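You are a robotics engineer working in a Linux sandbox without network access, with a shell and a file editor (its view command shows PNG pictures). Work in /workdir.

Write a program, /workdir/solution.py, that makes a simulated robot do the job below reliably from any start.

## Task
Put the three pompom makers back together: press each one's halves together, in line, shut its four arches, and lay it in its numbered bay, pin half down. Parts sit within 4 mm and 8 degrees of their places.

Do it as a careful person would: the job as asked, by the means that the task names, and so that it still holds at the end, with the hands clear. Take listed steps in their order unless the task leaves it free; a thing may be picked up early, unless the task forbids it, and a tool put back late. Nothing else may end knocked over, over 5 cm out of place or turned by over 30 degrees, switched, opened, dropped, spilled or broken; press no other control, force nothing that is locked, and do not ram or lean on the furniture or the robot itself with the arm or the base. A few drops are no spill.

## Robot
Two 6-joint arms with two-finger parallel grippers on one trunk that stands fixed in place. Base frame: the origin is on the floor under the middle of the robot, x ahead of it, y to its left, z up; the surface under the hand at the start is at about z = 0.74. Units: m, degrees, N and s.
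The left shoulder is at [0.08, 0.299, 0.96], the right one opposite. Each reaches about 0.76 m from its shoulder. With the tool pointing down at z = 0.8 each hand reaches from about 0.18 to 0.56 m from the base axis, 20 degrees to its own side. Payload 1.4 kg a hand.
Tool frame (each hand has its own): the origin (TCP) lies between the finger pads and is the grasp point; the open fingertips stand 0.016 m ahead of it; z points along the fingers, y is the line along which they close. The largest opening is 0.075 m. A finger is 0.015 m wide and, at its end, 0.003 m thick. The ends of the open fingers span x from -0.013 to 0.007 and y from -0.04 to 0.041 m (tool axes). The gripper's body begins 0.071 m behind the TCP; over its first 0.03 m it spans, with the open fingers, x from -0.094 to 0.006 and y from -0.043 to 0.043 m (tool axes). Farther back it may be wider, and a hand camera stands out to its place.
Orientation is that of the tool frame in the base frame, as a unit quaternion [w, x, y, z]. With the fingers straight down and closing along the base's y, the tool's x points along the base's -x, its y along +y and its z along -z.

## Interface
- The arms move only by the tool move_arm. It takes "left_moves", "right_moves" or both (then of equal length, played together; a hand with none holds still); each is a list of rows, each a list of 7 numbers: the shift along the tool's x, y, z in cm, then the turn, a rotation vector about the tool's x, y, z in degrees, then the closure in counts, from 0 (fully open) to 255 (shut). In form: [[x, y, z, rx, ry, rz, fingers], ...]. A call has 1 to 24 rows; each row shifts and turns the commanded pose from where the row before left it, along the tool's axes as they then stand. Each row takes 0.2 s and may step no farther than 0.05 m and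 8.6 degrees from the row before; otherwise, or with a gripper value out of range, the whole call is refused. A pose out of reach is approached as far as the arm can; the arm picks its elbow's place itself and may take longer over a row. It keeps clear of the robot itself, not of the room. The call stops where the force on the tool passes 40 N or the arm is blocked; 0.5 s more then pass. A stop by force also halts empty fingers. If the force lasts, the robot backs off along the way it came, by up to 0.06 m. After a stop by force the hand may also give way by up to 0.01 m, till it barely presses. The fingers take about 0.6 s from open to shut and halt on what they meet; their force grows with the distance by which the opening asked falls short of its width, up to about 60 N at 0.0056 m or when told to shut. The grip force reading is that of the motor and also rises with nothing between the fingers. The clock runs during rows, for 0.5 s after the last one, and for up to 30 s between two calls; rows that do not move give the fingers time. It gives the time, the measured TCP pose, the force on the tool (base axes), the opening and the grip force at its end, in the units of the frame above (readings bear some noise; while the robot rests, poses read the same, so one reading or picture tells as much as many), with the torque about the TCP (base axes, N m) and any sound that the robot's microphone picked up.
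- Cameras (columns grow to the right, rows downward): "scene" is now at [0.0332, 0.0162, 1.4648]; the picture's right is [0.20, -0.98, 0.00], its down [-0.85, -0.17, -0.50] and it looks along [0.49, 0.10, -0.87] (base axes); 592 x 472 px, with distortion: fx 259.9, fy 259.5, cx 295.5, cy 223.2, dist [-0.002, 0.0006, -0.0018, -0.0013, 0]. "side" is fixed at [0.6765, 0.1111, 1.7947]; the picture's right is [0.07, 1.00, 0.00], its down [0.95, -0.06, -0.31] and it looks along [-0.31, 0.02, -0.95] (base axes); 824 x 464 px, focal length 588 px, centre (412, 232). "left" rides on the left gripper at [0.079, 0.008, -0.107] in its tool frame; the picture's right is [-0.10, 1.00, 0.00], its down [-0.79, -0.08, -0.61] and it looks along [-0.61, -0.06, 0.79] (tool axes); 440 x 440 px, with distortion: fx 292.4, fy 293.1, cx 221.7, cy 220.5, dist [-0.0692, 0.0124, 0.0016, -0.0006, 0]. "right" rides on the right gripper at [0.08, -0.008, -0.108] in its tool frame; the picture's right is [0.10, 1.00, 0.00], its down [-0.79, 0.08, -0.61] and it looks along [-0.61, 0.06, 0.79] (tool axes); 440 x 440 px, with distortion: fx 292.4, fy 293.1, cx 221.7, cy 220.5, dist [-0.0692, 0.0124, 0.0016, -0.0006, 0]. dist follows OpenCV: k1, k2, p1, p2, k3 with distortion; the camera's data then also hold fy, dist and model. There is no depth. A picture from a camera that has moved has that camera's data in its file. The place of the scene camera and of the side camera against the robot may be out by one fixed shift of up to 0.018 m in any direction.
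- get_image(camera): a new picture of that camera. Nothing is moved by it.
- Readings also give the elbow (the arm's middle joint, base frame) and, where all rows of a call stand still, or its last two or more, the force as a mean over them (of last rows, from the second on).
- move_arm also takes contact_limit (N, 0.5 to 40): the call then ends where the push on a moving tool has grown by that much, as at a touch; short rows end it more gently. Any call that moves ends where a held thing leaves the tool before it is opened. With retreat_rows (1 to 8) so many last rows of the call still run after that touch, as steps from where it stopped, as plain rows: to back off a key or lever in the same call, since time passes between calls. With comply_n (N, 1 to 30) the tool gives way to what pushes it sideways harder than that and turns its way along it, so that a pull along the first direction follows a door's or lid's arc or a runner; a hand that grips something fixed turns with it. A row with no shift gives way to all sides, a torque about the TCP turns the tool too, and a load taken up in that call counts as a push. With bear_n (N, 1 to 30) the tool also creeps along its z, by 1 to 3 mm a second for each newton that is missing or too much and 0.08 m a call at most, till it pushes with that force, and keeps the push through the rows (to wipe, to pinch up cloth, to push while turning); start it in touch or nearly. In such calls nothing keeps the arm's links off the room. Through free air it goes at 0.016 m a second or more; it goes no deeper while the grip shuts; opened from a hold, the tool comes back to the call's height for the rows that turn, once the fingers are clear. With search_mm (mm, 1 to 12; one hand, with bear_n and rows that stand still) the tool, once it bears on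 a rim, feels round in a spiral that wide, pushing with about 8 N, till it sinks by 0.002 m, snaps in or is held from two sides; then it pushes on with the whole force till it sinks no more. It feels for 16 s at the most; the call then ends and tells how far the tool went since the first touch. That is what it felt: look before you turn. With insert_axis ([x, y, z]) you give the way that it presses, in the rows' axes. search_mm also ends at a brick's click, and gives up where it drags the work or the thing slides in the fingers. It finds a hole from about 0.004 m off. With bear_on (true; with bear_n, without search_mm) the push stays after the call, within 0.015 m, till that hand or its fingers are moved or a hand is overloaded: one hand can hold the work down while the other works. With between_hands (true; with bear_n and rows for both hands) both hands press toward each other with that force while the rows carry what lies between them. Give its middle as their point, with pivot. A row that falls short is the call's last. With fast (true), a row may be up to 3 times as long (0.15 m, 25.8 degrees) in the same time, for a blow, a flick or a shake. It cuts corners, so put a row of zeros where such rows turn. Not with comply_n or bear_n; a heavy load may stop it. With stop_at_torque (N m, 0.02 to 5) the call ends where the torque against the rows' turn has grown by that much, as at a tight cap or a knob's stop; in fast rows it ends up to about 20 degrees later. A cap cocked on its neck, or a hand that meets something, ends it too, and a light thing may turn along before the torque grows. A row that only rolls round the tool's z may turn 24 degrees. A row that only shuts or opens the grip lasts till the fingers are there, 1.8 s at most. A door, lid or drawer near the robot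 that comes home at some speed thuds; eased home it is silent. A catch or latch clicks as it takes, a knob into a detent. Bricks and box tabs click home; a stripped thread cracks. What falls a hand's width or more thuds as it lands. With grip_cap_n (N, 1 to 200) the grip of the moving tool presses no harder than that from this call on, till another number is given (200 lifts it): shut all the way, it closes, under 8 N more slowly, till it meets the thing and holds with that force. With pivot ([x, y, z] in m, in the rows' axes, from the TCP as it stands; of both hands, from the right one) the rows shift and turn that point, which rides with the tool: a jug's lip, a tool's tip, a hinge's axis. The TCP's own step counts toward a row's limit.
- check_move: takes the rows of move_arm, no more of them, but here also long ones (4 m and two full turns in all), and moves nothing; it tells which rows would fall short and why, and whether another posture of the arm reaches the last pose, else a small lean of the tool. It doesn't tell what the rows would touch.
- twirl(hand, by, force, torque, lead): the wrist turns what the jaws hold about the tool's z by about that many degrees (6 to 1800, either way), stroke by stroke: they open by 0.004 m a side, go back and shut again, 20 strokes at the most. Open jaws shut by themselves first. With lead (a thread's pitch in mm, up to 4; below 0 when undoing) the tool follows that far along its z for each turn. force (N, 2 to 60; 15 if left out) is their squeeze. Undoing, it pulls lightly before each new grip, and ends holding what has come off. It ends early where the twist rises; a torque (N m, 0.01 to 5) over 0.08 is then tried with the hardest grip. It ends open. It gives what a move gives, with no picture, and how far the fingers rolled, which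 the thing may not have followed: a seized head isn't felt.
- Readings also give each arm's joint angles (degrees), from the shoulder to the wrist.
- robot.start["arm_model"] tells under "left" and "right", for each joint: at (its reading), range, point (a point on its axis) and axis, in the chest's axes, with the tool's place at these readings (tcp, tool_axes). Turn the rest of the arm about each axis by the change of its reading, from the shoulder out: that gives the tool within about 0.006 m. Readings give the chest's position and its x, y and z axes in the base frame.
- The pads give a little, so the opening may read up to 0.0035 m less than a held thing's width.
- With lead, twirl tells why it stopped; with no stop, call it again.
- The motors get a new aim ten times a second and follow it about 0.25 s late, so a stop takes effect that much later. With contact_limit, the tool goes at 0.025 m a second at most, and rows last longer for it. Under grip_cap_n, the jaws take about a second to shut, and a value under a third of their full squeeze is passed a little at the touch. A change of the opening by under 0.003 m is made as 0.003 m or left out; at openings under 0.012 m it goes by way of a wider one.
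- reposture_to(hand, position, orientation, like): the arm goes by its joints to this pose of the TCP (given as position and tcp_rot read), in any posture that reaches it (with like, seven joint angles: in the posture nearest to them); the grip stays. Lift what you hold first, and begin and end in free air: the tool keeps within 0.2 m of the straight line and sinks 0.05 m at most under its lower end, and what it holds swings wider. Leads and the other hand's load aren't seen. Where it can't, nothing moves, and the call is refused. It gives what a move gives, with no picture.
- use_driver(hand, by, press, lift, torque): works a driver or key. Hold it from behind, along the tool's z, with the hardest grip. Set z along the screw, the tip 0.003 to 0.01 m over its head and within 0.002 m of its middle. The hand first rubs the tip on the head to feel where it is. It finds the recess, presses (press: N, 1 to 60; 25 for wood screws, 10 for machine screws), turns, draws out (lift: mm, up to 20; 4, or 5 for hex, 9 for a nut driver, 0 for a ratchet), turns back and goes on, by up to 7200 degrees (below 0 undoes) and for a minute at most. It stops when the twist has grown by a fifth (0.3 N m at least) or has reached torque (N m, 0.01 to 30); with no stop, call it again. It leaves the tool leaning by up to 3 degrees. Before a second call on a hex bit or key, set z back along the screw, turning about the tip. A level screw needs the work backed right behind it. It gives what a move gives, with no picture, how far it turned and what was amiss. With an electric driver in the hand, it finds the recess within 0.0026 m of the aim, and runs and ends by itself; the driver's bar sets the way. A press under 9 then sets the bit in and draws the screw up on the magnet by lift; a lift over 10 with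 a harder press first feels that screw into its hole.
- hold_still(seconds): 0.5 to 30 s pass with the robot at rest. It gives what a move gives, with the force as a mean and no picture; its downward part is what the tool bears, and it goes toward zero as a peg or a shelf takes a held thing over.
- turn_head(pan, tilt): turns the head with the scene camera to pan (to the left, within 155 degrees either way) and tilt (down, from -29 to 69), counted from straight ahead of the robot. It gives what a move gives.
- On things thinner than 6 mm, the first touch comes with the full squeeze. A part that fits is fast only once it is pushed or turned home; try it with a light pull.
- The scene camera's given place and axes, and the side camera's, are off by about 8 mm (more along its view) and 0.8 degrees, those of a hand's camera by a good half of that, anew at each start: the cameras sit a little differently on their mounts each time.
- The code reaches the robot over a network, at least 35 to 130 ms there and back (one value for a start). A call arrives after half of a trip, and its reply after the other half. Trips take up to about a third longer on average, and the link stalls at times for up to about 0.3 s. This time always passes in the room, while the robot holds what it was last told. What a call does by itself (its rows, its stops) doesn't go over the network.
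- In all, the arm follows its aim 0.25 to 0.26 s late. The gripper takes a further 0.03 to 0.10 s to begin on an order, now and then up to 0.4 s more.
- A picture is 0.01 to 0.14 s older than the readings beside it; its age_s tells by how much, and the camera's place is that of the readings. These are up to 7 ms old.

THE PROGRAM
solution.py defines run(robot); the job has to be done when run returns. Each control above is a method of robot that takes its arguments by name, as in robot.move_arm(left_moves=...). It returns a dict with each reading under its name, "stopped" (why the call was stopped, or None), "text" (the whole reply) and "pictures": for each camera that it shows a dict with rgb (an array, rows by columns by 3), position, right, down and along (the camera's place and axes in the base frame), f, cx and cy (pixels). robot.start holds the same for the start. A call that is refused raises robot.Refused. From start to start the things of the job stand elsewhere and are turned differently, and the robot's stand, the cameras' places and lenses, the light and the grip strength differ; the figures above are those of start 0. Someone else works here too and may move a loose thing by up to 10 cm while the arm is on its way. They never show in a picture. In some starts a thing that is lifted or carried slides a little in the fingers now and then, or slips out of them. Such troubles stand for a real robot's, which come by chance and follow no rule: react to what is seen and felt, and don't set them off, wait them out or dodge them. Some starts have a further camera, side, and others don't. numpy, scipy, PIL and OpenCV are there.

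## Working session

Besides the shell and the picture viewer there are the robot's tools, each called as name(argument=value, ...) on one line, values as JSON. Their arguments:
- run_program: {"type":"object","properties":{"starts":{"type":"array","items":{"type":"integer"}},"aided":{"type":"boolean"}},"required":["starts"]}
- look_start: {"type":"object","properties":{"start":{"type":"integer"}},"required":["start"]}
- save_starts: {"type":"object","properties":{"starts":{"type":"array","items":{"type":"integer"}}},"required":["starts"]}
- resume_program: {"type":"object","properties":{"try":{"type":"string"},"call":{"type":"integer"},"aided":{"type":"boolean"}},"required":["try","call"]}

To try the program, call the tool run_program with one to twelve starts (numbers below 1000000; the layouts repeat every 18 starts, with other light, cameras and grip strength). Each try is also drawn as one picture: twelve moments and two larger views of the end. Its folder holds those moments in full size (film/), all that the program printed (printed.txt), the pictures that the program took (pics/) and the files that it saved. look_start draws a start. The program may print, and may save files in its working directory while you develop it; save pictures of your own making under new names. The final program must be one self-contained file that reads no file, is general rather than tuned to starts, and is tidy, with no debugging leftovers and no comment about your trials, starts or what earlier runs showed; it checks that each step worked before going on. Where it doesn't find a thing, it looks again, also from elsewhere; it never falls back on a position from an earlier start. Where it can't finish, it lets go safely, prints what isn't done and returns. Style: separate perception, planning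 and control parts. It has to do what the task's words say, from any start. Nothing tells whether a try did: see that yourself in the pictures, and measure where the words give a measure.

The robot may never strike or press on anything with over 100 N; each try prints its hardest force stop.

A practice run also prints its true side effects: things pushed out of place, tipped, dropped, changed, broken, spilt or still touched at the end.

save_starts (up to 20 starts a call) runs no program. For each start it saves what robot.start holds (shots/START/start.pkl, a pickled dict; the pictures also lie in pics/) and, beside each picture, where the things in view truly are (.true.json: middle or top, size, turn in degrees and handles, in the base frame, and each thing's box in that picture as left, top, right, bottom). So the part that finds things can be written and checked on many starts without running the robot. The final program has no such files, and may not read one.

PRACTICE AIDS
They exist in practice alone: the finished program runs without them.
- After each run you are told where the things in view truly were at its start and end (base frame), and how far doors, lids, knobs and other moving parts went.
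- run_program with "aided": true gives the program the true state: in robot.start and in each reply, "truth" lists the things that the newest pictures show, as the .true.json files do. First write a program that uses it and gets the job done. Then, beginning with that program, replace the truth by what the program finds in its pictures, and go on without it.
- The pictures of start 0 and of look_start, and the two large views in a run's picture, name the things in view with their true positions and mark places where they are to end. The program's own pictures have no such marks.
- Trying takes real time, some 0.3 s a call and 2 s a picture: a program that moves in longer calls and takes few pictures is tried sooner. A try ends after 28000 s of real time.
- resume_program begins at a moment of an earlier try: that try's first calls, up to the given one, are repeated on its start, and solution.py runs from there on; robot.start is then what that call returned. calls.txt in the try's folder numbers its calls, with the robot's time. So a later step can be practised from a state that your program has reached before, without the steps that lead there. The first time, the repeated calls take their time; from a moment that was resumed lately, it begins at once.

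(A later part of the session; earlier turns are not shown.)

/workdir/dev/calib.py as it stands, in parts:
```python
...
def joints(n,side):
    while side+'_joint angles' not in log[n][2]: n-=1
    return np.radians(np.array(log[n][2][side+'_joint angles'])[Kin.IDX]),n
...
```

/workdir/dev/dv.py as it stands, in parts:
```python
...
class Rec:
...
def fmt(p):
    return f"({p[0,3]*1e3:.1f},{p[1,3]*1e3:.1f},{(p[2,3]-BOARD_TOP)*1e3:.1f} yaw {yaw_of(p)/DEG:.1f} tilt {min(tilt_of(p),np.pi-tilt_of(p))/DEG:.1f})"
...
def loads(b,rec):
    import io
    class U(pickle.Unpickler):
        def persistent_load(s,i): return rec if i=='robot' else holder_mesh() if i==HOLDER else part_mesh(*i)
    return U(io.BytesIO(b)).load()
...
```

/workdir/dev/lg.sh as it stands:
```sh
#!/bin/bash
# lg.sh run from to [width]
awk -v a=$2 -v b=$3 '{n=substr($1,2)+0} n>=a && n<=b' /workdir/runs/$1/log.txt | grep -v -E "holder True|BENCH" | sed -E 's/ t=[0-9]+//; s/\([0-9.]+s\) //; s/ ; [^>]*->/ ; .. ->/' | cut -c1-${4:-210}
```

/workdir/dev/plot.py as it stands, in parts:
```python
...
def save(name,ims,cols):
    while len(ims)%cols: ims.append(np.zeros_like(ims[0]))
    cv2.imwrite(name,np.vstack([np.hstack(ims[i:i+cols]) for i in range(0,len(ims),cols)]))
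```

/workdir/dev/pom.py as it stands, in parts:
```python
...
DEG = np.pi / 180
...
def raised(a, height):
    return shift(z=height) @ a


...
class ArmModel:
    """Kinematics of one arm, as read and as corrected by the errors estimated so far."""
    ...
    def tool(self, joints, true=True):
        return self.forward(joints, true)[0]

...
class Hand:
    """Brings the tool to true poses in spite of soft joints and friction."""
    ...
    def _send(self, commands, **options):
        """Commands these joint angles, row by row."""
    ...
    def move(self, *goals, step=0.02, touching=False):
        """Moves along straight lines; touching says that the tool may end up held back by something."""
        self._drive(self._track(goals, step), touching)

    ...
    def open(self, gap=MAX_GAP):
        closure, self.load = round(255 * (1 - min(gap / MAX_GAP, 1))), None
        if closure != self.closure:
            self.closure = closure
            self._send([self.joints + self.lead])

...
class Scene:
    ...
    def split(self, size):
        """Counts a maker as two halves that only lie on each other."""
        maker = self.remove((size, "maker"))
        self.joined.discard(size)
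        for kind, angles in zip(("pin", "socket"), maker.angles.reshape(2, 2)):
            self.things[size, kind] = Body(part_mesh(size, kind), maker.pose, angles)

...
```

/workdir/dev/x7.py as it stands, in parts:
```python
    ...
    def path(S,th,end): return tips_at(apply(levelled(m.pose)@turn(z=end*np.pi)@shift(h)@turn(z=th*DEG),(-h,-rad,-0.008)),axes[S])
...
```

```bash
cd /workdir; dev/lg.sh 023_start104 352 384 200; grep -A3 -E '^#(380|381|382|383) ' runs/023_start104/calls_full.txt | cut -c1-420; dev/lg.sh 023_start0 695 713 200;  grep -A2 -E '^#(711|712) ' runs/023_start0/calls_full.txt | cut -c1-600
```

```text
#355  locate l p58 0.91[1.9 0.5 2.4 | -0.0 0.5 0.1] -> (453.4,101.1,16.4 yaw 110.2 tilt 0.4) [170. 167.] lm1 chi 0.8/0.0 err [-9.56  6.46  0.36] 1 tt0
#355 ROUTE s58 right cost 4.3 pitch 28 head -30 True (577.7,-240.4,-1.3 yaw 12.5 tilt 1.4) -> (453.4,101.1,16.4 yaw 110.2 tilt 0.0)
#359  locate r s58 0.86[0.3 -0.1 0.5 | 0.8 0.5 0.4] -> (577.7,-240.4,-0.6 yaw 12.8 tilt 0.5) [169. 170.] lm2 chi 1.0/0.2 err [-6.59  6.6  -0.62] 1 tt0
#361  locate r s58 0.81[0.2 -2.5 -0.0 | 0.1 0.1 -0.2] -> (577.6,-242.7,-0.5 yaw 12.6 tilt 0.3) [169. 170.] lm3 chi 0.6/1.1 err [-6.69  4.3  -0.5 ] 1 tt0
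#369  shut r gap 41.1
#371  load r s58 0.82[0.4 1.1 0.6 | 0.5 0.0 -0.0] gap 41.1 err [-6.18  4.41  0.59] 1 tt1
#373  locate r p58 0.88[-0.7 -0.6 -1.0 | 0.7 0.4 0.8] 0.80[-0.1 -0.4 0.2 | -0.3 0.3 -0.1] -> (453.8,100.7,15.5 yaw 111.0 tilt 0.7) [169. 167.] lm2 chi 1.4/0.6 err [-9.2   6.04 -0.46] 2 tt0
#375  over 0.85[1.4 -2.8 -0.2 | -0.4 -0.6 -0.5] 0.79[0.0 -0.0 0.0 | -0.1 -0.2 -0.0] [0.85, 0.79] rel [0.4 5.6 17.9 | 0.2 -0.8 0.3] true [ 0.    5.67 18.    1.  ]
#379  over 0.83[0.3 0.4 0.3 | 0.1 0.1 -0.1] 0.78[0.0 0.2 -0.1 | 0.0 -0.1 0.1] [0.84, 0.78] rel [-0.3 -0.3 12.9 | -1.1 -0.8 0.0] true [-1.   -0.33 13.    0.  ]
#380  lowered (456.0,98.7,18.1 yaw 110.4 tilt 1.1) (455.5,98.4,15.5 yaw 110.4 tilt 0.0) [4.4, 4.7, 2.4] ''
#381    heard  snap
#381  bear r 24 [-0.7, -0.7, 22.9] (450.6,93.4,9.0 yaw 110.4 tilt 2.4) ' snap'
#381    heard  snap
#381 JOINED 58 FAILED [-0.33 -0.33  1.   -1.  ]
#381 !!! Looking again, because the right hand's move was refused: row 1 steps farther than a row can; nothing moved.
#382    heard  snap
#382 !!! While letting go: the right hand's move was refused: row 1 steps farther than a row can; nothing moved.
#382    heard  snap
#382 !!! While letting go: the right hand's move was refused: row 1 steps farther than a row can; nothing moved.
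#383 !!! While letting go: the right hand was stopped: stopped in row 1 (right hand): the force on the tool passed its limit at 40 N (the readings are from after the stop); the commanded pose is now t
#380 move_arm {'right_moves': 8} stopped=None
   clock: 803.6
left_position: [0.246, 0.4769, 0.9546]
left_tcp_rot: [0.041, -0.316, 0.948, 0.01]
--
#381 move_arm {'right_moves': 4} stopped=None
   clock: 805.0
left_position: [0.246, 0.4769, 0.9546]
left_tcp_rot: [0.041, -0.317, 0.948, 0.01]
--
#382 move_arm {'left_moves': 1} stopped=None
   clock: 805.9
left_position: [0.2472, 0.4762, 0.954]
left_tcp_rot: [0.041, -0.316, 0.948, 0.011]
--
#383 move_arm {'right_moves': 1} stopped=stopped in row 1 (right hand): the force on the tool passed its limit at 40 N (the readings are from after the stop); the commanded pose is now the measured one
   clock: 807.0
left_position: [0.247, 0.4763, 0.954]
left_tcp_rot: [0.041, -0.316, 0.948, 0.011]
#695  locate r m48 0.87[-3.1 3.5 0.8 | 0.3 -0.2 1.3] -> (409.2,-112.1,16.6 yaw -73.9 tilt 0.3) [-1. -0. -0. -0.] lm1 chi 0.8/0.0 err [-1.09 -1.1   0.62] 0 tt0
#695 SHUT 48 [0.0, 0.0, 0.0, 0.0]
#695 ROUTE m48 left cost 2.5 pitch 20 head 45 True (409.2,-112.1,16.6 yaw -73.9 tilt 0.3) -> (538.1,77.9,23.3 yaw 0.2 tilt 0.0)
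#700  locate l m48 0.82[1.8 1.3 -0.6 | 0.0 -0.9 0.3] -> (410.4,-111.0,16.1 yaw -73.6 tilt 1.1) [-0.  0. -0.  2.] lm2 chi 1.2/0.5 err [ 0.11 -0.04  0.06] 0 tt0
#702  locate l m48 0.82[2.0 3.1 -0.4 | 0.1 1.1 0.3] -> (411.9,-108.3,15.7 yaw -73.3 tilt 0.3) [-1. -1.  0. -0.] lm3 chi 0.5/1.9 err [ 1.53  2.68 -0.27] 1 tt0
#711  shut l gap 33.5
#712 SEATED 48 FAILED [-126.2 -186.3 -7.6 | 0.2 0.2 -73.5] bay [-130.33 -201.     -7.  ] -70 tt0 [0.0, -0.0, -0.0, 58.6] [0. 0. 1. 0.]
#712 !!! Looking again, because the left hand was stopped: out of reach.
#711 move_arm {'left_moves': 3, 'grip_cap_n': 30} stopped=None
   clock: 1603.3
left_position: [0.4124, -0.1225, 0.7947]
--
#712 move_arm {'left_moves': 1} stopped=None
   clock: 1604.7
left_position: [0.4128, -0.1232, 0.7967]
```

```bash
cd /workdir; grep -A20 -E '^#(269|270) ' runs/023_start0/calls_full.txt | grep -E '^#|force:|joint|elbow|position' | cut -c1-150; grep -A20 -E '^#712 ' runs/023_start0/calls_full.txt | grep -E '^#|left_joint|left_elbow|reach' | cut -c1-400; grep -A20 -E '^#(381|383) ' runs/023_start104/calls_full.txt | grep -E '^#|right_(pos|joint|con|tcp)' | cut -c1-100; python - <<'EOF'
import pickle
s=pickle.load(open('/workdir/shots/0/start.pkl','rb')); print(s['arm_model']['left']['range'])
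EOF
grep -h -E "out of reach" runs/02*/calls_full.txt | cut -c1-300 | sort | uniq -c | sort -rn | head; grep -h -o -E "stopped=[a-z].{0,100}" runs/02*/calls_full.txt | sort | uniq -c
```

```text
#269 move_arm {'left_moves': 19} stopped=None
left_position: [0.3556, -0.2102, 0.7895]
left_contact_force: [-4.7, 6.8, 3.5]
left_grip_force: 0.0
left_joint angles: [47.9, 69.5, 0.0, 53.5, 29.4, 57.2, 62.5]
left_elbow: [0.2389, 0.1021, 1.0532]
right_position: [0.3399, -0.2424, 0.8032]
right_contact_force: [0.3, -0.3, 8.5]
right_grip_force: 0.1
right_joint angles: [-7.8, 34.3, 0.0, 113.5, 42.9, 51.3, -15.5]
right_elbow: [0.2269, -0.323, 1.1779]
left joints allow a turn about the tool's z of: [180.0, -50.0]
chest position: [-0.0, 0.0002, 0.9602]
#270 move_arm {'left_moves': 6} stopped=stopped in row 6 (left hand): the force on the tool passed its limit at 40 N (the readings are from after the 
left_position: [0.3597, -0.2259, 0.7779]
left_contact_force: [1.9, -2.3, -0.4]
left_grip_force: 0.2
left_joint angles: [49.4, 73.2, 0.0, 47.4, 30.7, 61.4, 64.6]
left_elbow: [0.237, 0.093, 1.0359]
right_position: [0.3372, -0.2393, 0.8072]
right_contact_force: [0.3, 0.9, 0.2]
right_grip_force: 0.0
right_joint angles: [-7.8, 34.3, 0.0, 113.4, 44.1, 50.1, -15.3]
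right_elbow: [0.2269, -0.323, 1.1779]
left joints allow a turn about the tool's z of: [190.0, -50.0]
chest position: [0.0001, 0.0001, 0.9602]
#712 move_arm {'left_moves': 1} stopped=None
left_joint angles: [50.5, 58.7, 0.0, 59.7, 37.3, 96.2, 20.3]
left_elbow: [0.2161, 0.1111, 1.097]
left hand out of reach, approached as far as the arm can: row 1 (row 1: the arm can't take that pose from this posture; short by 0.0 m and 3.0 degrees)
#381 move_arm {'right_moves': 4} stopped=None
right_position: [0.4592, 0.0857, 0.7823]
right_tcp_rot: [0.169, -0.632, 0.741, 0.151]
right_contact_force: [-0.7, -0.7, 22.9]
right_joint angles: [41.6, 64.1, 0.0, 52.2, 43.2, 73.3, -36.2]
#383 move_arm {'right_moves': 1} stopped=stopped in row 1 (right hand): the force on the tool passed
right_position: [0.4571, 0.0849, 0.7677]
right_tcp_rot: [0.162, -0.632, 0.743, 0.15]
right_contact_force: [6.1, 3.6, 2.7]
right_joint angles: [41.8, 65.7, 0.0, 52.3, 42.3, 73.4, -36.1]
[[-148.0, 173.0], [-88.0, 118.0], [0.0, 0.0], [2.0, 175.0], [-88.0, 88.0], [2.0, 178.0], [-118.0, 118.0]]
      1 left hand out of reach, approached as far as the arm can: row 1 (row 1: the arm can't take that pose from this posture; short by 0.0 m and 3.0 degrees)
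      2 stopped=stopped in row 1 (left hand): the arm was blocked (hand on something outside); the commanded pose is 
      1 stopped=stopped in row 1 (right hand): the force on the tool passed its limit at 40 N (the readings are from 
      1 stopped=stopped in row 1 (right hand): the held thing left the tool; the commanded pose is now the measured o
      1 stopped=stopped in row 6 (left hand): the force on the tool passed its limit at 40 N (the readings are from a
```

```bash
cd /workdir; dev/lg.sh 023_start3 338 380 330 | sed -E 's/over .* \[([0-9.]+, [0-9.]+)\] rel/over \1 rel/' | cut -c1-170; echo ...; dev/lg.sh 023_start3 425 479 330 | sed -E 's/over .* \[([0-9.]+, [0-9.]+)\] rel/over \1 rel/' | cut -c1-170
```

```text
#338  locate r m58 0.86[-0.3 0.7 -0.7 | 0.1 0.1 0.2] -> (433.1,-30.4,16.4 yaw -69.9 tilt 0.1) [ 4. -0. -0.  0.] lm1 chi 0.5/0.0 err [ 1.07 -3.78  0.45] 0 tt0
#338 SHUT 58 [4.6, 0.0, 0.0, 0.0]
#338 ROUTE m58 left cost 4.9 pitch 45 head -0 True (433.1,-30.4,16.4 yaw -69.9 tilt 0.1) -> (637.1,1.3,24.8 yaw -0.1 tilt 0.0)
#344  locate l m58 0.86[0.1 0.1 -0.6 | -0.4 -0.2 -0.0] -> (433.2,-30.2,15.9 yaw -69.9 tilt 0.3) [ 4. -2. -0. -0.] lm2 chi 0.6/0.1 err [ 1.2  -3.56 -0.14] 0 tt0
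#346  locate l m58 0.81[0.3 1.1 -0.2 | 0.5 0.0 0.1] -> (433.4,-29.2,15.8 yaw -69.8 tilt 0.1) [ 4. -1. -1. -1.] lm3 chi 0.3/0.4 err [ 1.4  -2.49 -0.23] 0 tt0
#353  shut l gap 58.4
#358  shut l gap 58.1
#360  load l m58 0.63[1.7 -2.5 -0.0 | -1.5 -0.5 -0.1] ; 0.64[1.6 -2.2 0.1 | -1.2 -0.4 -0.2] gap 58.1 err [ 3.67 -3.45  0.47] -3 tt1
#362  locate l H 0.65[1.0 -0.3 -2.0 | 0.1 0.3 -0.0] 0.73[-2.4 -0.3 0.4 | -0.2 1.5 2.5] ; .. -> (629.3,65.0,-0.1 yaw -0.1 tilt 0.3) [] lm19 chi 0.2/0.4 err [-0.7  -1.98 -0
#365  over 0.55, 0.78 rel [-1.7 -3.0 16.2 | 0.1 -0.1 0.3] true bay [-1. -2. 17.] 0 tt0
#371  over 0.55, 0.8 rel [1.4 0.6 19.7 | 0.8 -1.0 1.2] true bay [ 2.    1.67 20.  ] 1 tt1
#374  over 0.56, 0.79 rel [1.1 1.5 14.0 | 1.4 -4.0 1.4] true bay [ 2.  3. 14.] 1 tt5
#376  over 0.55, 0.81 rel [1.7 1.8 19.7 | 0.4 -4.0 1.8] true bay [ 3.  3. 19.] 1 tt5
#378  over 0.54, 0.8 rel [-0.0 1.8 19.2 | 0.7 -3.5 1.2] true bay [ 1.  3. 19.] 1 tt4
#380  over 0.56, 0.8 rel [1.6 -0.7 20.0 | -0.1 -3.8 1.2] true bay [ 3.    0.33 20.  ] 1 tt4
...
#428  locate l m58 0.88[-0.2 -0.8 0.4 | 0.1 0.9 -0.9] -> (433.8,-30.1,15.9 yaw -66.1 tilt 0.3) [-1. -0. -0.  0.] lm2 chi 0.7/0.7 err [ 0.81 -3.46 -0.15] -0 tt0
#430  locate l m58 0.86[0.4 0.4 -0.4 | 0.4 -0.3 0.2] -> (434.2,-29.9,15.7 yaw -65.9 tilt 0.3) [-1. -0. -0. -0.] lm3 chi 0.7/0.3 err [ 1.23 -3.24 -0.32] 0 tt0
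#435  shut l gap 58.4
#440  shut l gap 58.1
#442  load l m58 0.86[0.8 2.3 1.3 | -0.1 0.1 -1.0] gap 58.1 err [ 3.28 -1.33  1.35] -1 tt0
#444  locate l H 0.44[4.5 3.0 -1.0 | 1.4 -1.0 1.3] 0.86[0.0 -0.1 -0.1 | -0.0 0.0 -0.1] ; .. -> (633.1,66.0,0.5 yaw 0.9 tilt 1.7) [] lm23 chi 1.2/1.0 err [ 3.15 -1.03  0.5
#447  over 0.4, 0.85 rel [-3.8 1.5 14.2 | 0.3 1.0 1.1] true bay [-3.    0.67 16.  ] 2 tt0
#450  over 0.45, 0.86 rel [1.5 1.2 18.3 | -0.2 -0.1 2.0] true bay [ 2. -1. 20.] 2 tt1
#455  over 0.45, 0.86 rel [-0.1 -0.2 17.4 | -0.5 0.2 1.2] true bay [ 1. -2. 21.] 2 tt1
#458  over 0.42, 0.85 rel [-1.7 0.0 13.3 | -0.6 0.5 1.1] true bay [-1. -1. 13.] 2 tt1
#461  over 0.45, 0.86 rel [0.5 0.2 24.7 | -0.7 0.1 1.8] true bay [ 1. -2. 25.] 2 tt1
#464  over 0.44, 0.85 rel [1.2 -0.3 29.2 | -1.1 -0.6 1.3] true bay [ 2. -2. 30.] 2 tt2
#467  over 0.45, 0.85 rel [2.5 -0.7 35.2 | -1.4 -0.9 1.2] true bay [ 3.   -2.33 35.  ] 2 tt2
#473  over 0.44, 0.86 rel [3.1 -1.0 23.8 | -1.5 -0.9 1.6] true bay [ 4. -3. 25.] 2 tt2
#479  over 0.38, 0.82 rel False true bay [-3.  0.  6.] 2 tt2
#479  lowered FAILED (638.4,2.4,28.8 yaw 0.5 tilt 1.1) (634.3,64.9,0.5 yaw -0.8 tilt 0.0) [-4.6, 3.2, -0.6] ''
#479 SEATED 58 FAILED None bay [-3.  0.  6.] 2 tt2 [0.1, -0.0, -0.0, -0.0] [0.   0.33 1.   0.  ]
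#479 !!! Looking again, because the 58 mm maker is not over the holder.
```

```bash
cd /workdir; sed -n '456,460p' runs/023_start3/calls.txt | cut -c1-300; for n in $(seq 455 478); do grep -A8 -E "^#$n " runs/023_start3/calls_full.txt | awk 'NR==1{printf "%s %s %s ", $1,$2,$4} /^left_position|^left_joint angles|^left_contact/{sub(/^[^:]*:/,""); printf "%s", $0} /^#/&&NR>1{exit}'; echo; done
```

```text
456 911.4 s move_arm
457 912.8 s move_arm
458 912.9 s get_image
459 918.2 s move_arm
460 919.8 s move_arm
#455 get_image 'left'} 
#456 move_arm 10}  [0.638, -0.0103, 0.8036] [6.9, -3.1, 2.8] [26.7, 73.4, 0.0, 36.6, 27.0, 80.6, -12.8]
#457 move_arm 4}  [0.6359, -0.007, 0.8129] [-2.5, 1.0, -1.8] [26.5, 72.6, 0.0, 35.5, 29.7, 80.5, -12.8]
#458 get_image 'left'} 
#459 move_arm 8}  [0.6368, -0.0081, 0.8039] [-1.7, 1.1, 2.2] [26.5, 73.1, 0.0, 36.8, 27.6, 80.5, -12.8]
#460 move_arm 5}  [0.6377, -0.0075, 0.8244] [-2.0, 0.8, -1.5] [26.5, 72.3, 0.0, 34.0, 31.1, 80.5, -12.8]
#461 get_image 'left'} 
#462 move_arm 14}  [0.641, -0.009, 0.8065] [-4.5, 2.6, 2.2] [26.4, 73.1, 0.0, 37.0, 26.2, 80.5, -12.8]
#463 move_arm 6}  [0.6388, -0.0073, 0.8289] [-8.1, 4.1, -1.0] [26.4, 72.1, 0.0, 33.4, 31.7, 80.5, -12.9]
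#464 get_image 'left'} 
#465 move_arm 16}  [0.6408, -0.01, 0.8068] [-1.2, 0.0, 1.7] [26.6, 73.0, 0.0, 37.1, 26.0, 80.6, -12.8]
#466 move_arm 7}  [0.6398, -0.0077, 0.835] [2.0, -0.9, -1.2] [26.4, 71.8, 0.0, 32.7, 32.2, 80.5, -12.8]
#467 get_image 'left'} 
#468 move_arm 1}  [0.6394, -0.0084, 0.8277] [-11.0, 6.0, -0.7] [26.4, 72.0, 0.0, 34.1, 30.6, 80.1, -12.9]
#469 move_arm 1}  [0.6361, -0.0062, 0.8137] [7.6, -3.8, -1.1] [26.4, 72.4, 0.0, 36.0, 29.4, 80.4, -12.9]
#470 move_arm 1}  [0.6363, -0.0067, 0.814] [1.0, -0.8, -1.4] [26.4, 72.3, 0.0, 36.1, 29.2, 80.3, -12.8]
#471 move_arm 1}  [0.6362, -0.0066, 0.8139] [-0.3, -0.7, -0.8] [26.4, 72.3, 0.0, 36.1, 29.3, 80.3, -12.8]
#472 move_arm 1}  [0.6399, -0.0079, 0.8236] [-5.4, 2.1, -0.2] [26.4, 72.1, 0.0, 34.8, 29.7, 80.3, -12.8]
#473 get_image 'left'} 
#474 move_arm 1}  [0.6384, -0.0081, 0.8193] [-4.9, 1.8, 0.5] [26.4, 72.3, 0.0, 35.3, 29.5, 80.2, -12.9]
#475 move_arm 1}  [0.633, -0.0047, 0.807] [-8.3, 4.5, -1.2] [26.4, 72.4, 0.0, 36.9, 29.3, 80.3, -12.9]
#476 move_arm 1}  [0.6388, -0.0083, 0.8239] [-6.9, 3.2, -0.4] [26.4, 72.1, 0.0, 34.7, 30.1, 80.2, -12.9]
#477 move_arm 1}  [0.639, -0.0074, 0.8213] [-2.6, 0.1, 1.1] [26.3, 72.3, 0.0, 34.7, 30.0, 80.2, -12.9]
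#478 move_arm 1}  [0.6335, -0.0057, 0.8047] [-4.6, 3.2, -0.6] [26.4, 72.5, 0.0, 37.3, 28.6, 80.2, -12.9]
```

View /workdir/runs/023_start3/o458.jpg

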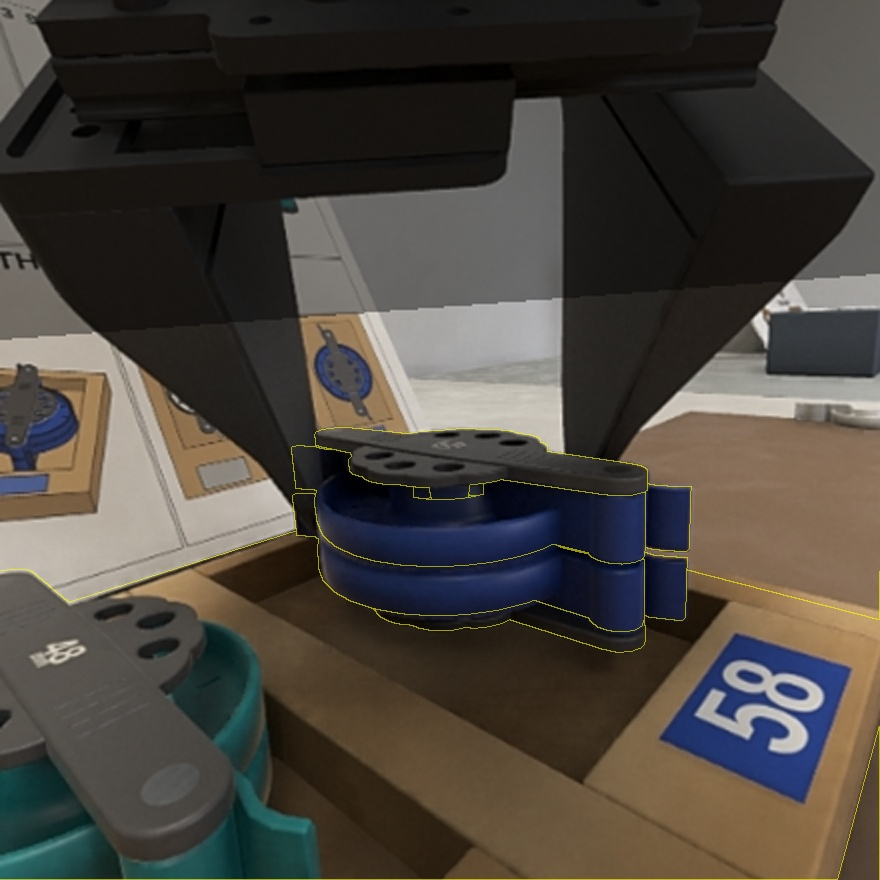

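```bash
cd /workdir; cat > dev/x10.py <<'EOF'
from dv import *
def run(robot):
    robot=Rec(robot); robot.get_image
    c=pickle.load(open('/workdir/runs/023_start3/c447_see_over.pkl','rb')); scene,(hand,base),k=loads(c['case'],robot)
    hand.move(raised(hand.pose,0.045))
    out=[]
    def step(cmd,rows=1):
        hand._send([cmd]*rows); out.append((cmd.copy(),hand.joints.copy(),robot.last['left_contact_force'],robot.last['left_torque']))
    for j in (1,2,3,0,4):
        c0=hand.joints+hand.lead; q0=hand.joints.copy(); s=(0.3 if j==1 else 0.2)*DEG; rows=[]
        for k in [*range(1,7),*range(5,-7,-1),*range(-5,1)]:
            cmd=c0.copy(); cmd[j]+=k*s; step(cmd); rows.append((hand.joints-q0)/DEG)
        rows=np.array(rows); print('joint',j,'step',s/DEG,np.round(rows[:,j],2).tolist(),'others',np.abs(np.delete(rows,j,1)).max(0))
    F=Hand.FRICTION; c0=hand.joints+hand.lead; sg=np.array([1,1,1,1,1,1])
    for pre in (1,-1,1,-1):
        step(c0+pre*2.0*F); a=hand.joints.copy()
        seq=[c0+F*amp*(-1)**i for i,amp in enumerate((1.5,1.35,1.2,1.05,0.9,0.75,0.6)) for _ in range(2)]+[c0]
        hand._send(seq); print('dither',pre,(a-c0)/DEG,(hand.joints-c0)/DEG,fmt(hand.pose))
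    pickle.dump(out,open('steps.pkl','wb'))
EOF
cat > solution.py <<'EOF'
import sys; sys.path.insert(0,'/workdir/dev')
from x10 import run
EOF
```

```text
(no output)
```

resume_program(try="023_start3", call=446)

```text
start 3: the program ran to its end; ended at 1009 s after 129 calls; force stops 0; side effects: pom lower a is still touched; pom lower b is still touched; pom upper a is still touched; pom upper b is still touched; picture: runs/024_start3/film.png
truly, at the start (base frame, m): pin half middle [0.436, 0.08, 0.762], turned 83.0 degrees; pin half middle [0.601, 0.445, 0.762], turned -135.0 degrees; pin half middle [0.48, 0.328, 0.762], turned -38.0 degrees; socket half middle [0.544, -0.364, 0.757], turned -174.0 degrees; socket half middle [0.452, -0.087, 0.757], turned 157.0 degrees; socket half middle [0.508, -0.257, 0.757], turned 149.0 degrees; white first upper arch middle [0.489, -0.369, 0.754], turned to 166.0 degrees (shut 0.0, open 180.0); blue first upper arch middle [0.442, -0.22, 0.754], turned to 170.0 degrees (shut 0.0, open 180.0); blue second lower arch middle [0.418, 0.372, 0.761], turned to 170.0 degrees (shut 0.0, open 180.0); blue second upper arch middle [0.574, -0.294, 0.754], turned to 169.0 degrees (shut 0.0, open 180.0); white second upper arch middle [0.599, -0.357, 0.754], turned to 171.0 degrees (shut 0.0, open 180.0); pompom kit box middle [0.444, -0.709, 0.758], turned 3.0 degrees; teal first lower arch middle [0.556, 0.398, 0.76], turned to 170.0 degrees (shut 0.0, open 180.0); teal first upper arch middle [0.392, -0.062, 0.754], turned to 168.0 degrees (shut 0.0, open 180.0); teal second upper arch middle [0.513, -0.111, 0.754], turned to 170.0 degrees (shut 0.0, open 180.0); blue first lower arch middle [0.541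, 0.283, 0.761], turned to 168.0 degrees (shut 0.0, open 180.0)
truly, at the end (base frame, m): pin half middle [0.404, 0.254, 0.762], turned 150.0 degrees; pin half middle [0.639, 0.079, 0.77], turned 180.0 degrees; pin half middle [0.635, 0.01, 0.836], turned 3.0 degrees; socket half middle [0.544, -0.364, 0.757], turned -174.0 degrees; socket half middle [0.639, 0.079, 0.782], turned 180.0 degrees; socket half middle [0.635, 0.01, 0.848], turned -177.0 degrees; blue first upper arch middle [0.631, 0.019, 0.844], turned to -0.0 degrees (shut 0.0, open 180.0); blue second upper arch middle [0.639, 0.001, 0.844], turned to -0.0 degrees (shut 0.0, open 180.0); blue second lower arch middle [0.631, 0.019, 0.834], turned to -0.0 degrees (shut 0.0, open 180.0); blue first lower arch middle [0.639, 0.001, 0.835], turned to -0.0 degrees (shut 0.0, open 180.0); teal second upper arch middle [0.642, 0.072, 0.779], turned to 0.0 degrees (shut 0.0, open 180.0); teal second lower arch middle [0.642, 0.072, 0.768], turned to 0.0 degrees (shut 0.0, open 180.0); teal first upper arch middle [0.635, 0.087, 0.779], turned to 0.0 degrees (shut 0.0, open 180.0); maker holder middle [0.63, 0.067, 0.759], turned -90.0 degrees; teal first lower arch middle [0.635, 0.087, 0.768], turned to 0.0 degrees (shut 0.0, open 180.0); work board middle [0.536, 0.07, 0.744], turned -90.0 degrees
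truly, parts that move: white first upper arch turns from 0 (shut) to 180 (open) degrees: 166 at the start, 166 to 166 on the way, 166 at the end; blue first upper arch turns from 0 (shut) to 180 (open) degrees: 170 at the start, 0 to 171.5 on the way, -0 at the end; blue second lower arch turns from 0 (shut) to 180 (open) degrees: 170 at the start, -0 to 170 on the way, -0 at the end; blue second upper arch turns from 0 (shut) to 180 (open) degrees: 169 at the start, -0 to 169.1 on the way, -0 at the end; white second upper arch turns from 0 (shut) to 180 (open) degrees: 171 at the start, 171 to 171 on the way, 171 at the end; teal first lower arch turns from 0 (shut) to 180 (open) degrees: 170 at the start, -0 to 170 on the way, 0 at the end; teal first upper arch turns from 0 (shut) to 180 (open) degrees: 168 at the start, -0 to 172.3 on the way, 0 at the end; teal second upper arch turns from 0 (shut) to 180 (open) degrees: 170 at the start, -0 to 170 on the way, 0 at the end
joint 1 step 0.3 [0.38, 2.41, 2.22, 2.31, 3.22, 3.45, 3.6, 4.05, 4.59, 2.99, 3.85, 3.64, 2.62, 2.87, 2.31, 2.39, 1.5, 2.02, 1.85, 2.29, 0.47, 1.38, 1.15, 1.73] others [0.11 8.12 4.23 0.31 0.2 ]
joint 2 step 0.2 [-0.25, 1.05, -0.58, -1.38, -1.41, -0.91, -1.76, -2.07, -2.17, -3.44, -1.56, -3.95, -3.38, -3.76, -3.64, -5.69, -5.95, -2.74, -0.18, -1.96, -1.54, -3.86, -2.62, -2.86] others [0.12 2.37 2.43 0.1  0.01]
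joint 3 step 0.2 [-0.85, -0.85, -0.53, -1.16, -0.88, -0.89, -0.27, 0.57, 0.46, -0.26, -0.25, -0.64, -0.81, -0.09, -0.09, 0.37, 0.17, 0.62, 0.3, 0.3, -0.57, -0.67, -0.53, -1.03] others [0.09 1.08 4.54 0.11 0.1 ]
joint 0 step 0.2 [0.07, 0.02, 0.18, 0.35, 0.52, 0.84, 0.83, 0.79, 0.61, 0.54, 0.42, 0.09, -0.01, -0.17, -0.41, -0.52, -0.81, -0.97, -0.97, -0.81, -0.72, -0.61, -0.56, -0.4] others [1.67 5.61 3.3  0.11 0.1 ]
joint 4 step 0.2 [-0.0, 0.0, 0.32, 0.29, 0.49, 0.51, 0.71, 0.61, 0.42, 0.42, 0.31, 0.3, 0.29, -0.0, -0.0, -0.7, -0.7, -0.69, -0.68, -0.68, -0.7, -0.59, -0.69, -0.39] others [0.16 2.45 6.63 3.49 0.1 ]
dither 1 [ 0.27  2.4  -3.29  2.39  0.36  0.71] [ 0.05  1.68 -2.94  1.69  0.26  0.21] (635.2,8.7,86.5 yaw 138.8 tilt 38.0)
dither -1 [-0.16  0.93 -2.6   0.33 -0.06 -0.18] [ 0.13  5.05 -9.47  5.76  0.14  0.12] (633.0,8.5,83.2 yaw 138.8 tilt 37.2)
dither 1 [ 0.24  4.2  -6.09  4.06  0.54  0.42] [-0.04  4.45 -8.92  4.74  0.06  0.12] (636.9,8.5,88.2 yaw 138.7 tilt 38.2)
dither -1 [-0.28  2.78 -6.95  3.28 -0.35 -0.48] [ 0.02  0.56 -4.35  1.59  0.14  0.02] (641.5,5.8,107.7 yaw 137.9 tilt 40.5)
```

```bash
cd /workdir; cat > tmp/pl.py <<'EOF'
import sys; sys.path.insert(0,'/workdir/dev')
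from dv import *
from PIL import Image, ImageDraw
out=pickle.load(open(sys.argv[1],'rb')); st=pickle.load(open('/workdir/shots/3/start.pkl','rb')); arm=ArmModel(st,'left')
C=np.array([o[0] for o in out]); Q=np.array([o[1] for o in out]); TC,TQ=arm.tool(C,False),arm.tool(Q,False)
series=[(f'q{j}',C[:,j]/DEG,Q[:,j]/DEG) for j in (1,2,3)]+[(n,TC[:,i,3]*1e3,TQ[:,i,3]*1e3) for i,n in ((0,'x'),(2,'z'))]+[('pitch',np.degrees(np.arccos(-TC[:,2,2])),np.degrees(np.arccos(-TQ[:,2,2])))]
im=Image.new('RGB',(1000,150*len(series)),'white'); d=ImageDraw.Draw(im)
for k,(n,c,q) in enumerate(series):
    lo,hi=min(c.min(),q.min()),max(c.max(),q.max()); f=lambda v:[(20+i*960/len(v),150*k+140-130*(x-lo)/(hi-lo)) for i,x in enumerate(v)]
    d.line(f(c),fill='red'); d.line(f(q),fill='blue'); d.text((2,150*k),f'{n} {lo:.1f}..{hi:.1f}',fill='black')
im.save('/workdir/tmp/pl.png')
EOF
python tmp/pl.py runs/024_start3/steps.pkl; grep -A22 -E '^#100 ' runs/024_start3/calls_full.txt | cut -c1-200
```

```text
#100 move_arm {'left_moves': 1} stopped=None
   clock: 974.0
left_position: [0.6354, 0.0017, 0.8498]
left_tcp_rot: [0.333, 0.335, 0.875, -0.107]
left_contact_force: [-2.1, 1.5, -0.2]
left_torque: [-0.05, -0.03, -0.04]
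left_finger_gap: 0.0581
left_grip_force: 26.4
left_joint angles: [26.2, 75.8, 0.0, 19.8, 44.2, 81.8, -12.7]
left_elbow: [0.308, 0.1779, 1.0252]
right_position: [0.2365, -0.4515, 0.9514]
right_tcp_rot: [-0.029, 0.325, 0.945, 0.014]
right_contact_force: [0.0, 0.3, 0.1]
right_torque: [0.03, 0.0, -0.08]
right_finger_gap: 0.0749
right_grip_force: 0.0
right_joint angles: [-40.3, 4.8, 0.0, 106.9, 72.0, 89.8, -2.3]
right_elbow: [0.092, -0.327, 1.223]
left joints allow a turn about the tool's z of: [100.0, -50.0]
chest position: [-0.0002, 0.0, 0.9601]
chest axes: [[1.0, 0.0, 0.0], [0.0, 1.0, 0.0], [0.0, 0.0, 1.0]]
head pan, tilt: [-0.1, 55.0]
#101 move_arm {'left_moves': 1} stopped=None
```

View /workdir/tmp/pl.png

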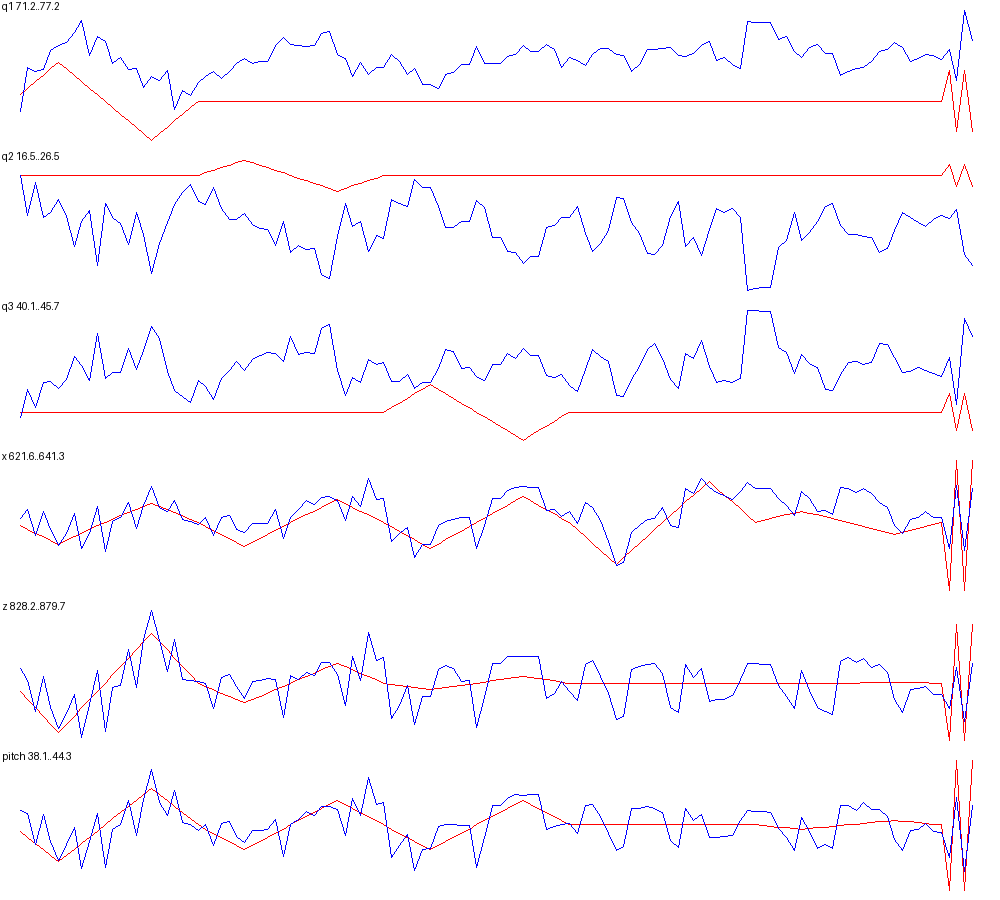

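```bash
cd /workdir; cat > tmp/mine.py <<'EOF'
import re,glob,numpy as np
np.set_printoptions(precision=2,suppress=True,linewidth=160)
rows=[];idle=[]
for f in glob.glob('/workdir/runs/02[1-3]*/calls_full.txt'):
    prev=None
    for blk in open(f).read().split('\n#'):
        if 'move_arm' not in blk.split('\n')[0]: continue
        g=lambda k:np.array(eval(re.search(k+r': (.*)',blk).group(1)))
        cur={s:(g(s+'_joint angles'),g(s+'_position'),g(s+'_finger_gap')) for s in('left','right')}
        m=re.search(r"'(left|right)_moves': (\d+)",blk); s,n=m.group(1),int(m.group(2))
        if prev:
            if abs(cur[s][2]-prev[s][2])>0.003 and n in(1,3): rows.append((cur[s][0][3],abs(cur[s][0][3]-prev[s][0][3]),abs(cur[s][1][2]-prev[s][1][2])*1e3,0))
            elif n==1: rows.append((cur[s][0][3],abs(cur[s][0][3]-prev[s][0][3]),abs(cur[s][1][2]-prev[s][1][2])*1e3,1))
        prev=cur
R=np.array(rows)
for kind in (0,1):
  for lo,hi in ((0,30),(30,35),(35,40),(40,45),(45,50),(50,55),(55,60),(60,70),(70,90),(90,180)):
    r=R[(R[:,0]>=lo)&(R[:,0]<hi)&(R[:,3]==kind)]
    if len(r): print(('grip','nudge')[kind],lo,hi,len(r),'elbow change',np.percentile(r[:,1],(50,90,100)),'dz',np.percentile(r[:,2],(50,90,100)))
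EOF
python tmp/mine.py
```

```text
grip 35 40 9 elbow change [0.4  1.38 1.7 ] dz [3.8  6.84 7.  ]
grip 40 45 10 elbow change [0.4  0.92 1.1 ] dz [1.35 4.5  5.4 ]
grip 45 50 18 elbow change [0.1 0.8 1.1] dz [0.85 3.94 6.5 ]
grip 50 55 14 elbow change [0.4  1.07 1.4 ] dz [ 2.2   6.58 14.4 ]
grip 55 60 28 elbow change [0.2  0.83 1.2 ] dz [1.3  3.63 5.  ]
grip 60 70 48 elbow change [0.1 0.5 1.3] dz [ 0.8   3.66 20.6 ]
grip 70 90 76 elbow change [0.1 0.6 0.9] dz [0.9 2.7 4.4]
grip 90 180 172 elbow change [0.1 0.4 1.8] dz [ 0.4  1.9 20.1]
nudge 30 35 12 elbow change [0.5  2.12 2.2 ] dz [ 3.35 10.96 16.9 ]
nudge 35 40 15 elbow change [0.5  2.14 2.6 ] dz [ 0.6  15.56 17.1 ]
nudge 40 45 32 elbow change [0.3  1.26 1.6 ] dz [ 1.95  9.62 13.9 ]
nudge 45 50 60 elbow change [0.2 1.  1.5] dz [0.8  4.72 8.5 ]
nudge 50 55 28 elbow change [0.25 0.83 3.7 ] dz [ 1.25  3.5  19.2 ]
nudge 55 60 32 elbow change [0.3  1.37 2.2 ] dz [1.25 5.89 8.4 ]
nudge 60 70 88 elbow change [0.15 0.9  1.2 ] dz [ 0.6   2.93 10.7 ]
nudge 70 90 214 elbow change [0.2 0.9 2.6] dz [ 0.6   2.84 13.5 ]
nudge 90 180 252 elbow change [0.  0.6 3.1] dz [ 0.2  1.6 17.9]
```

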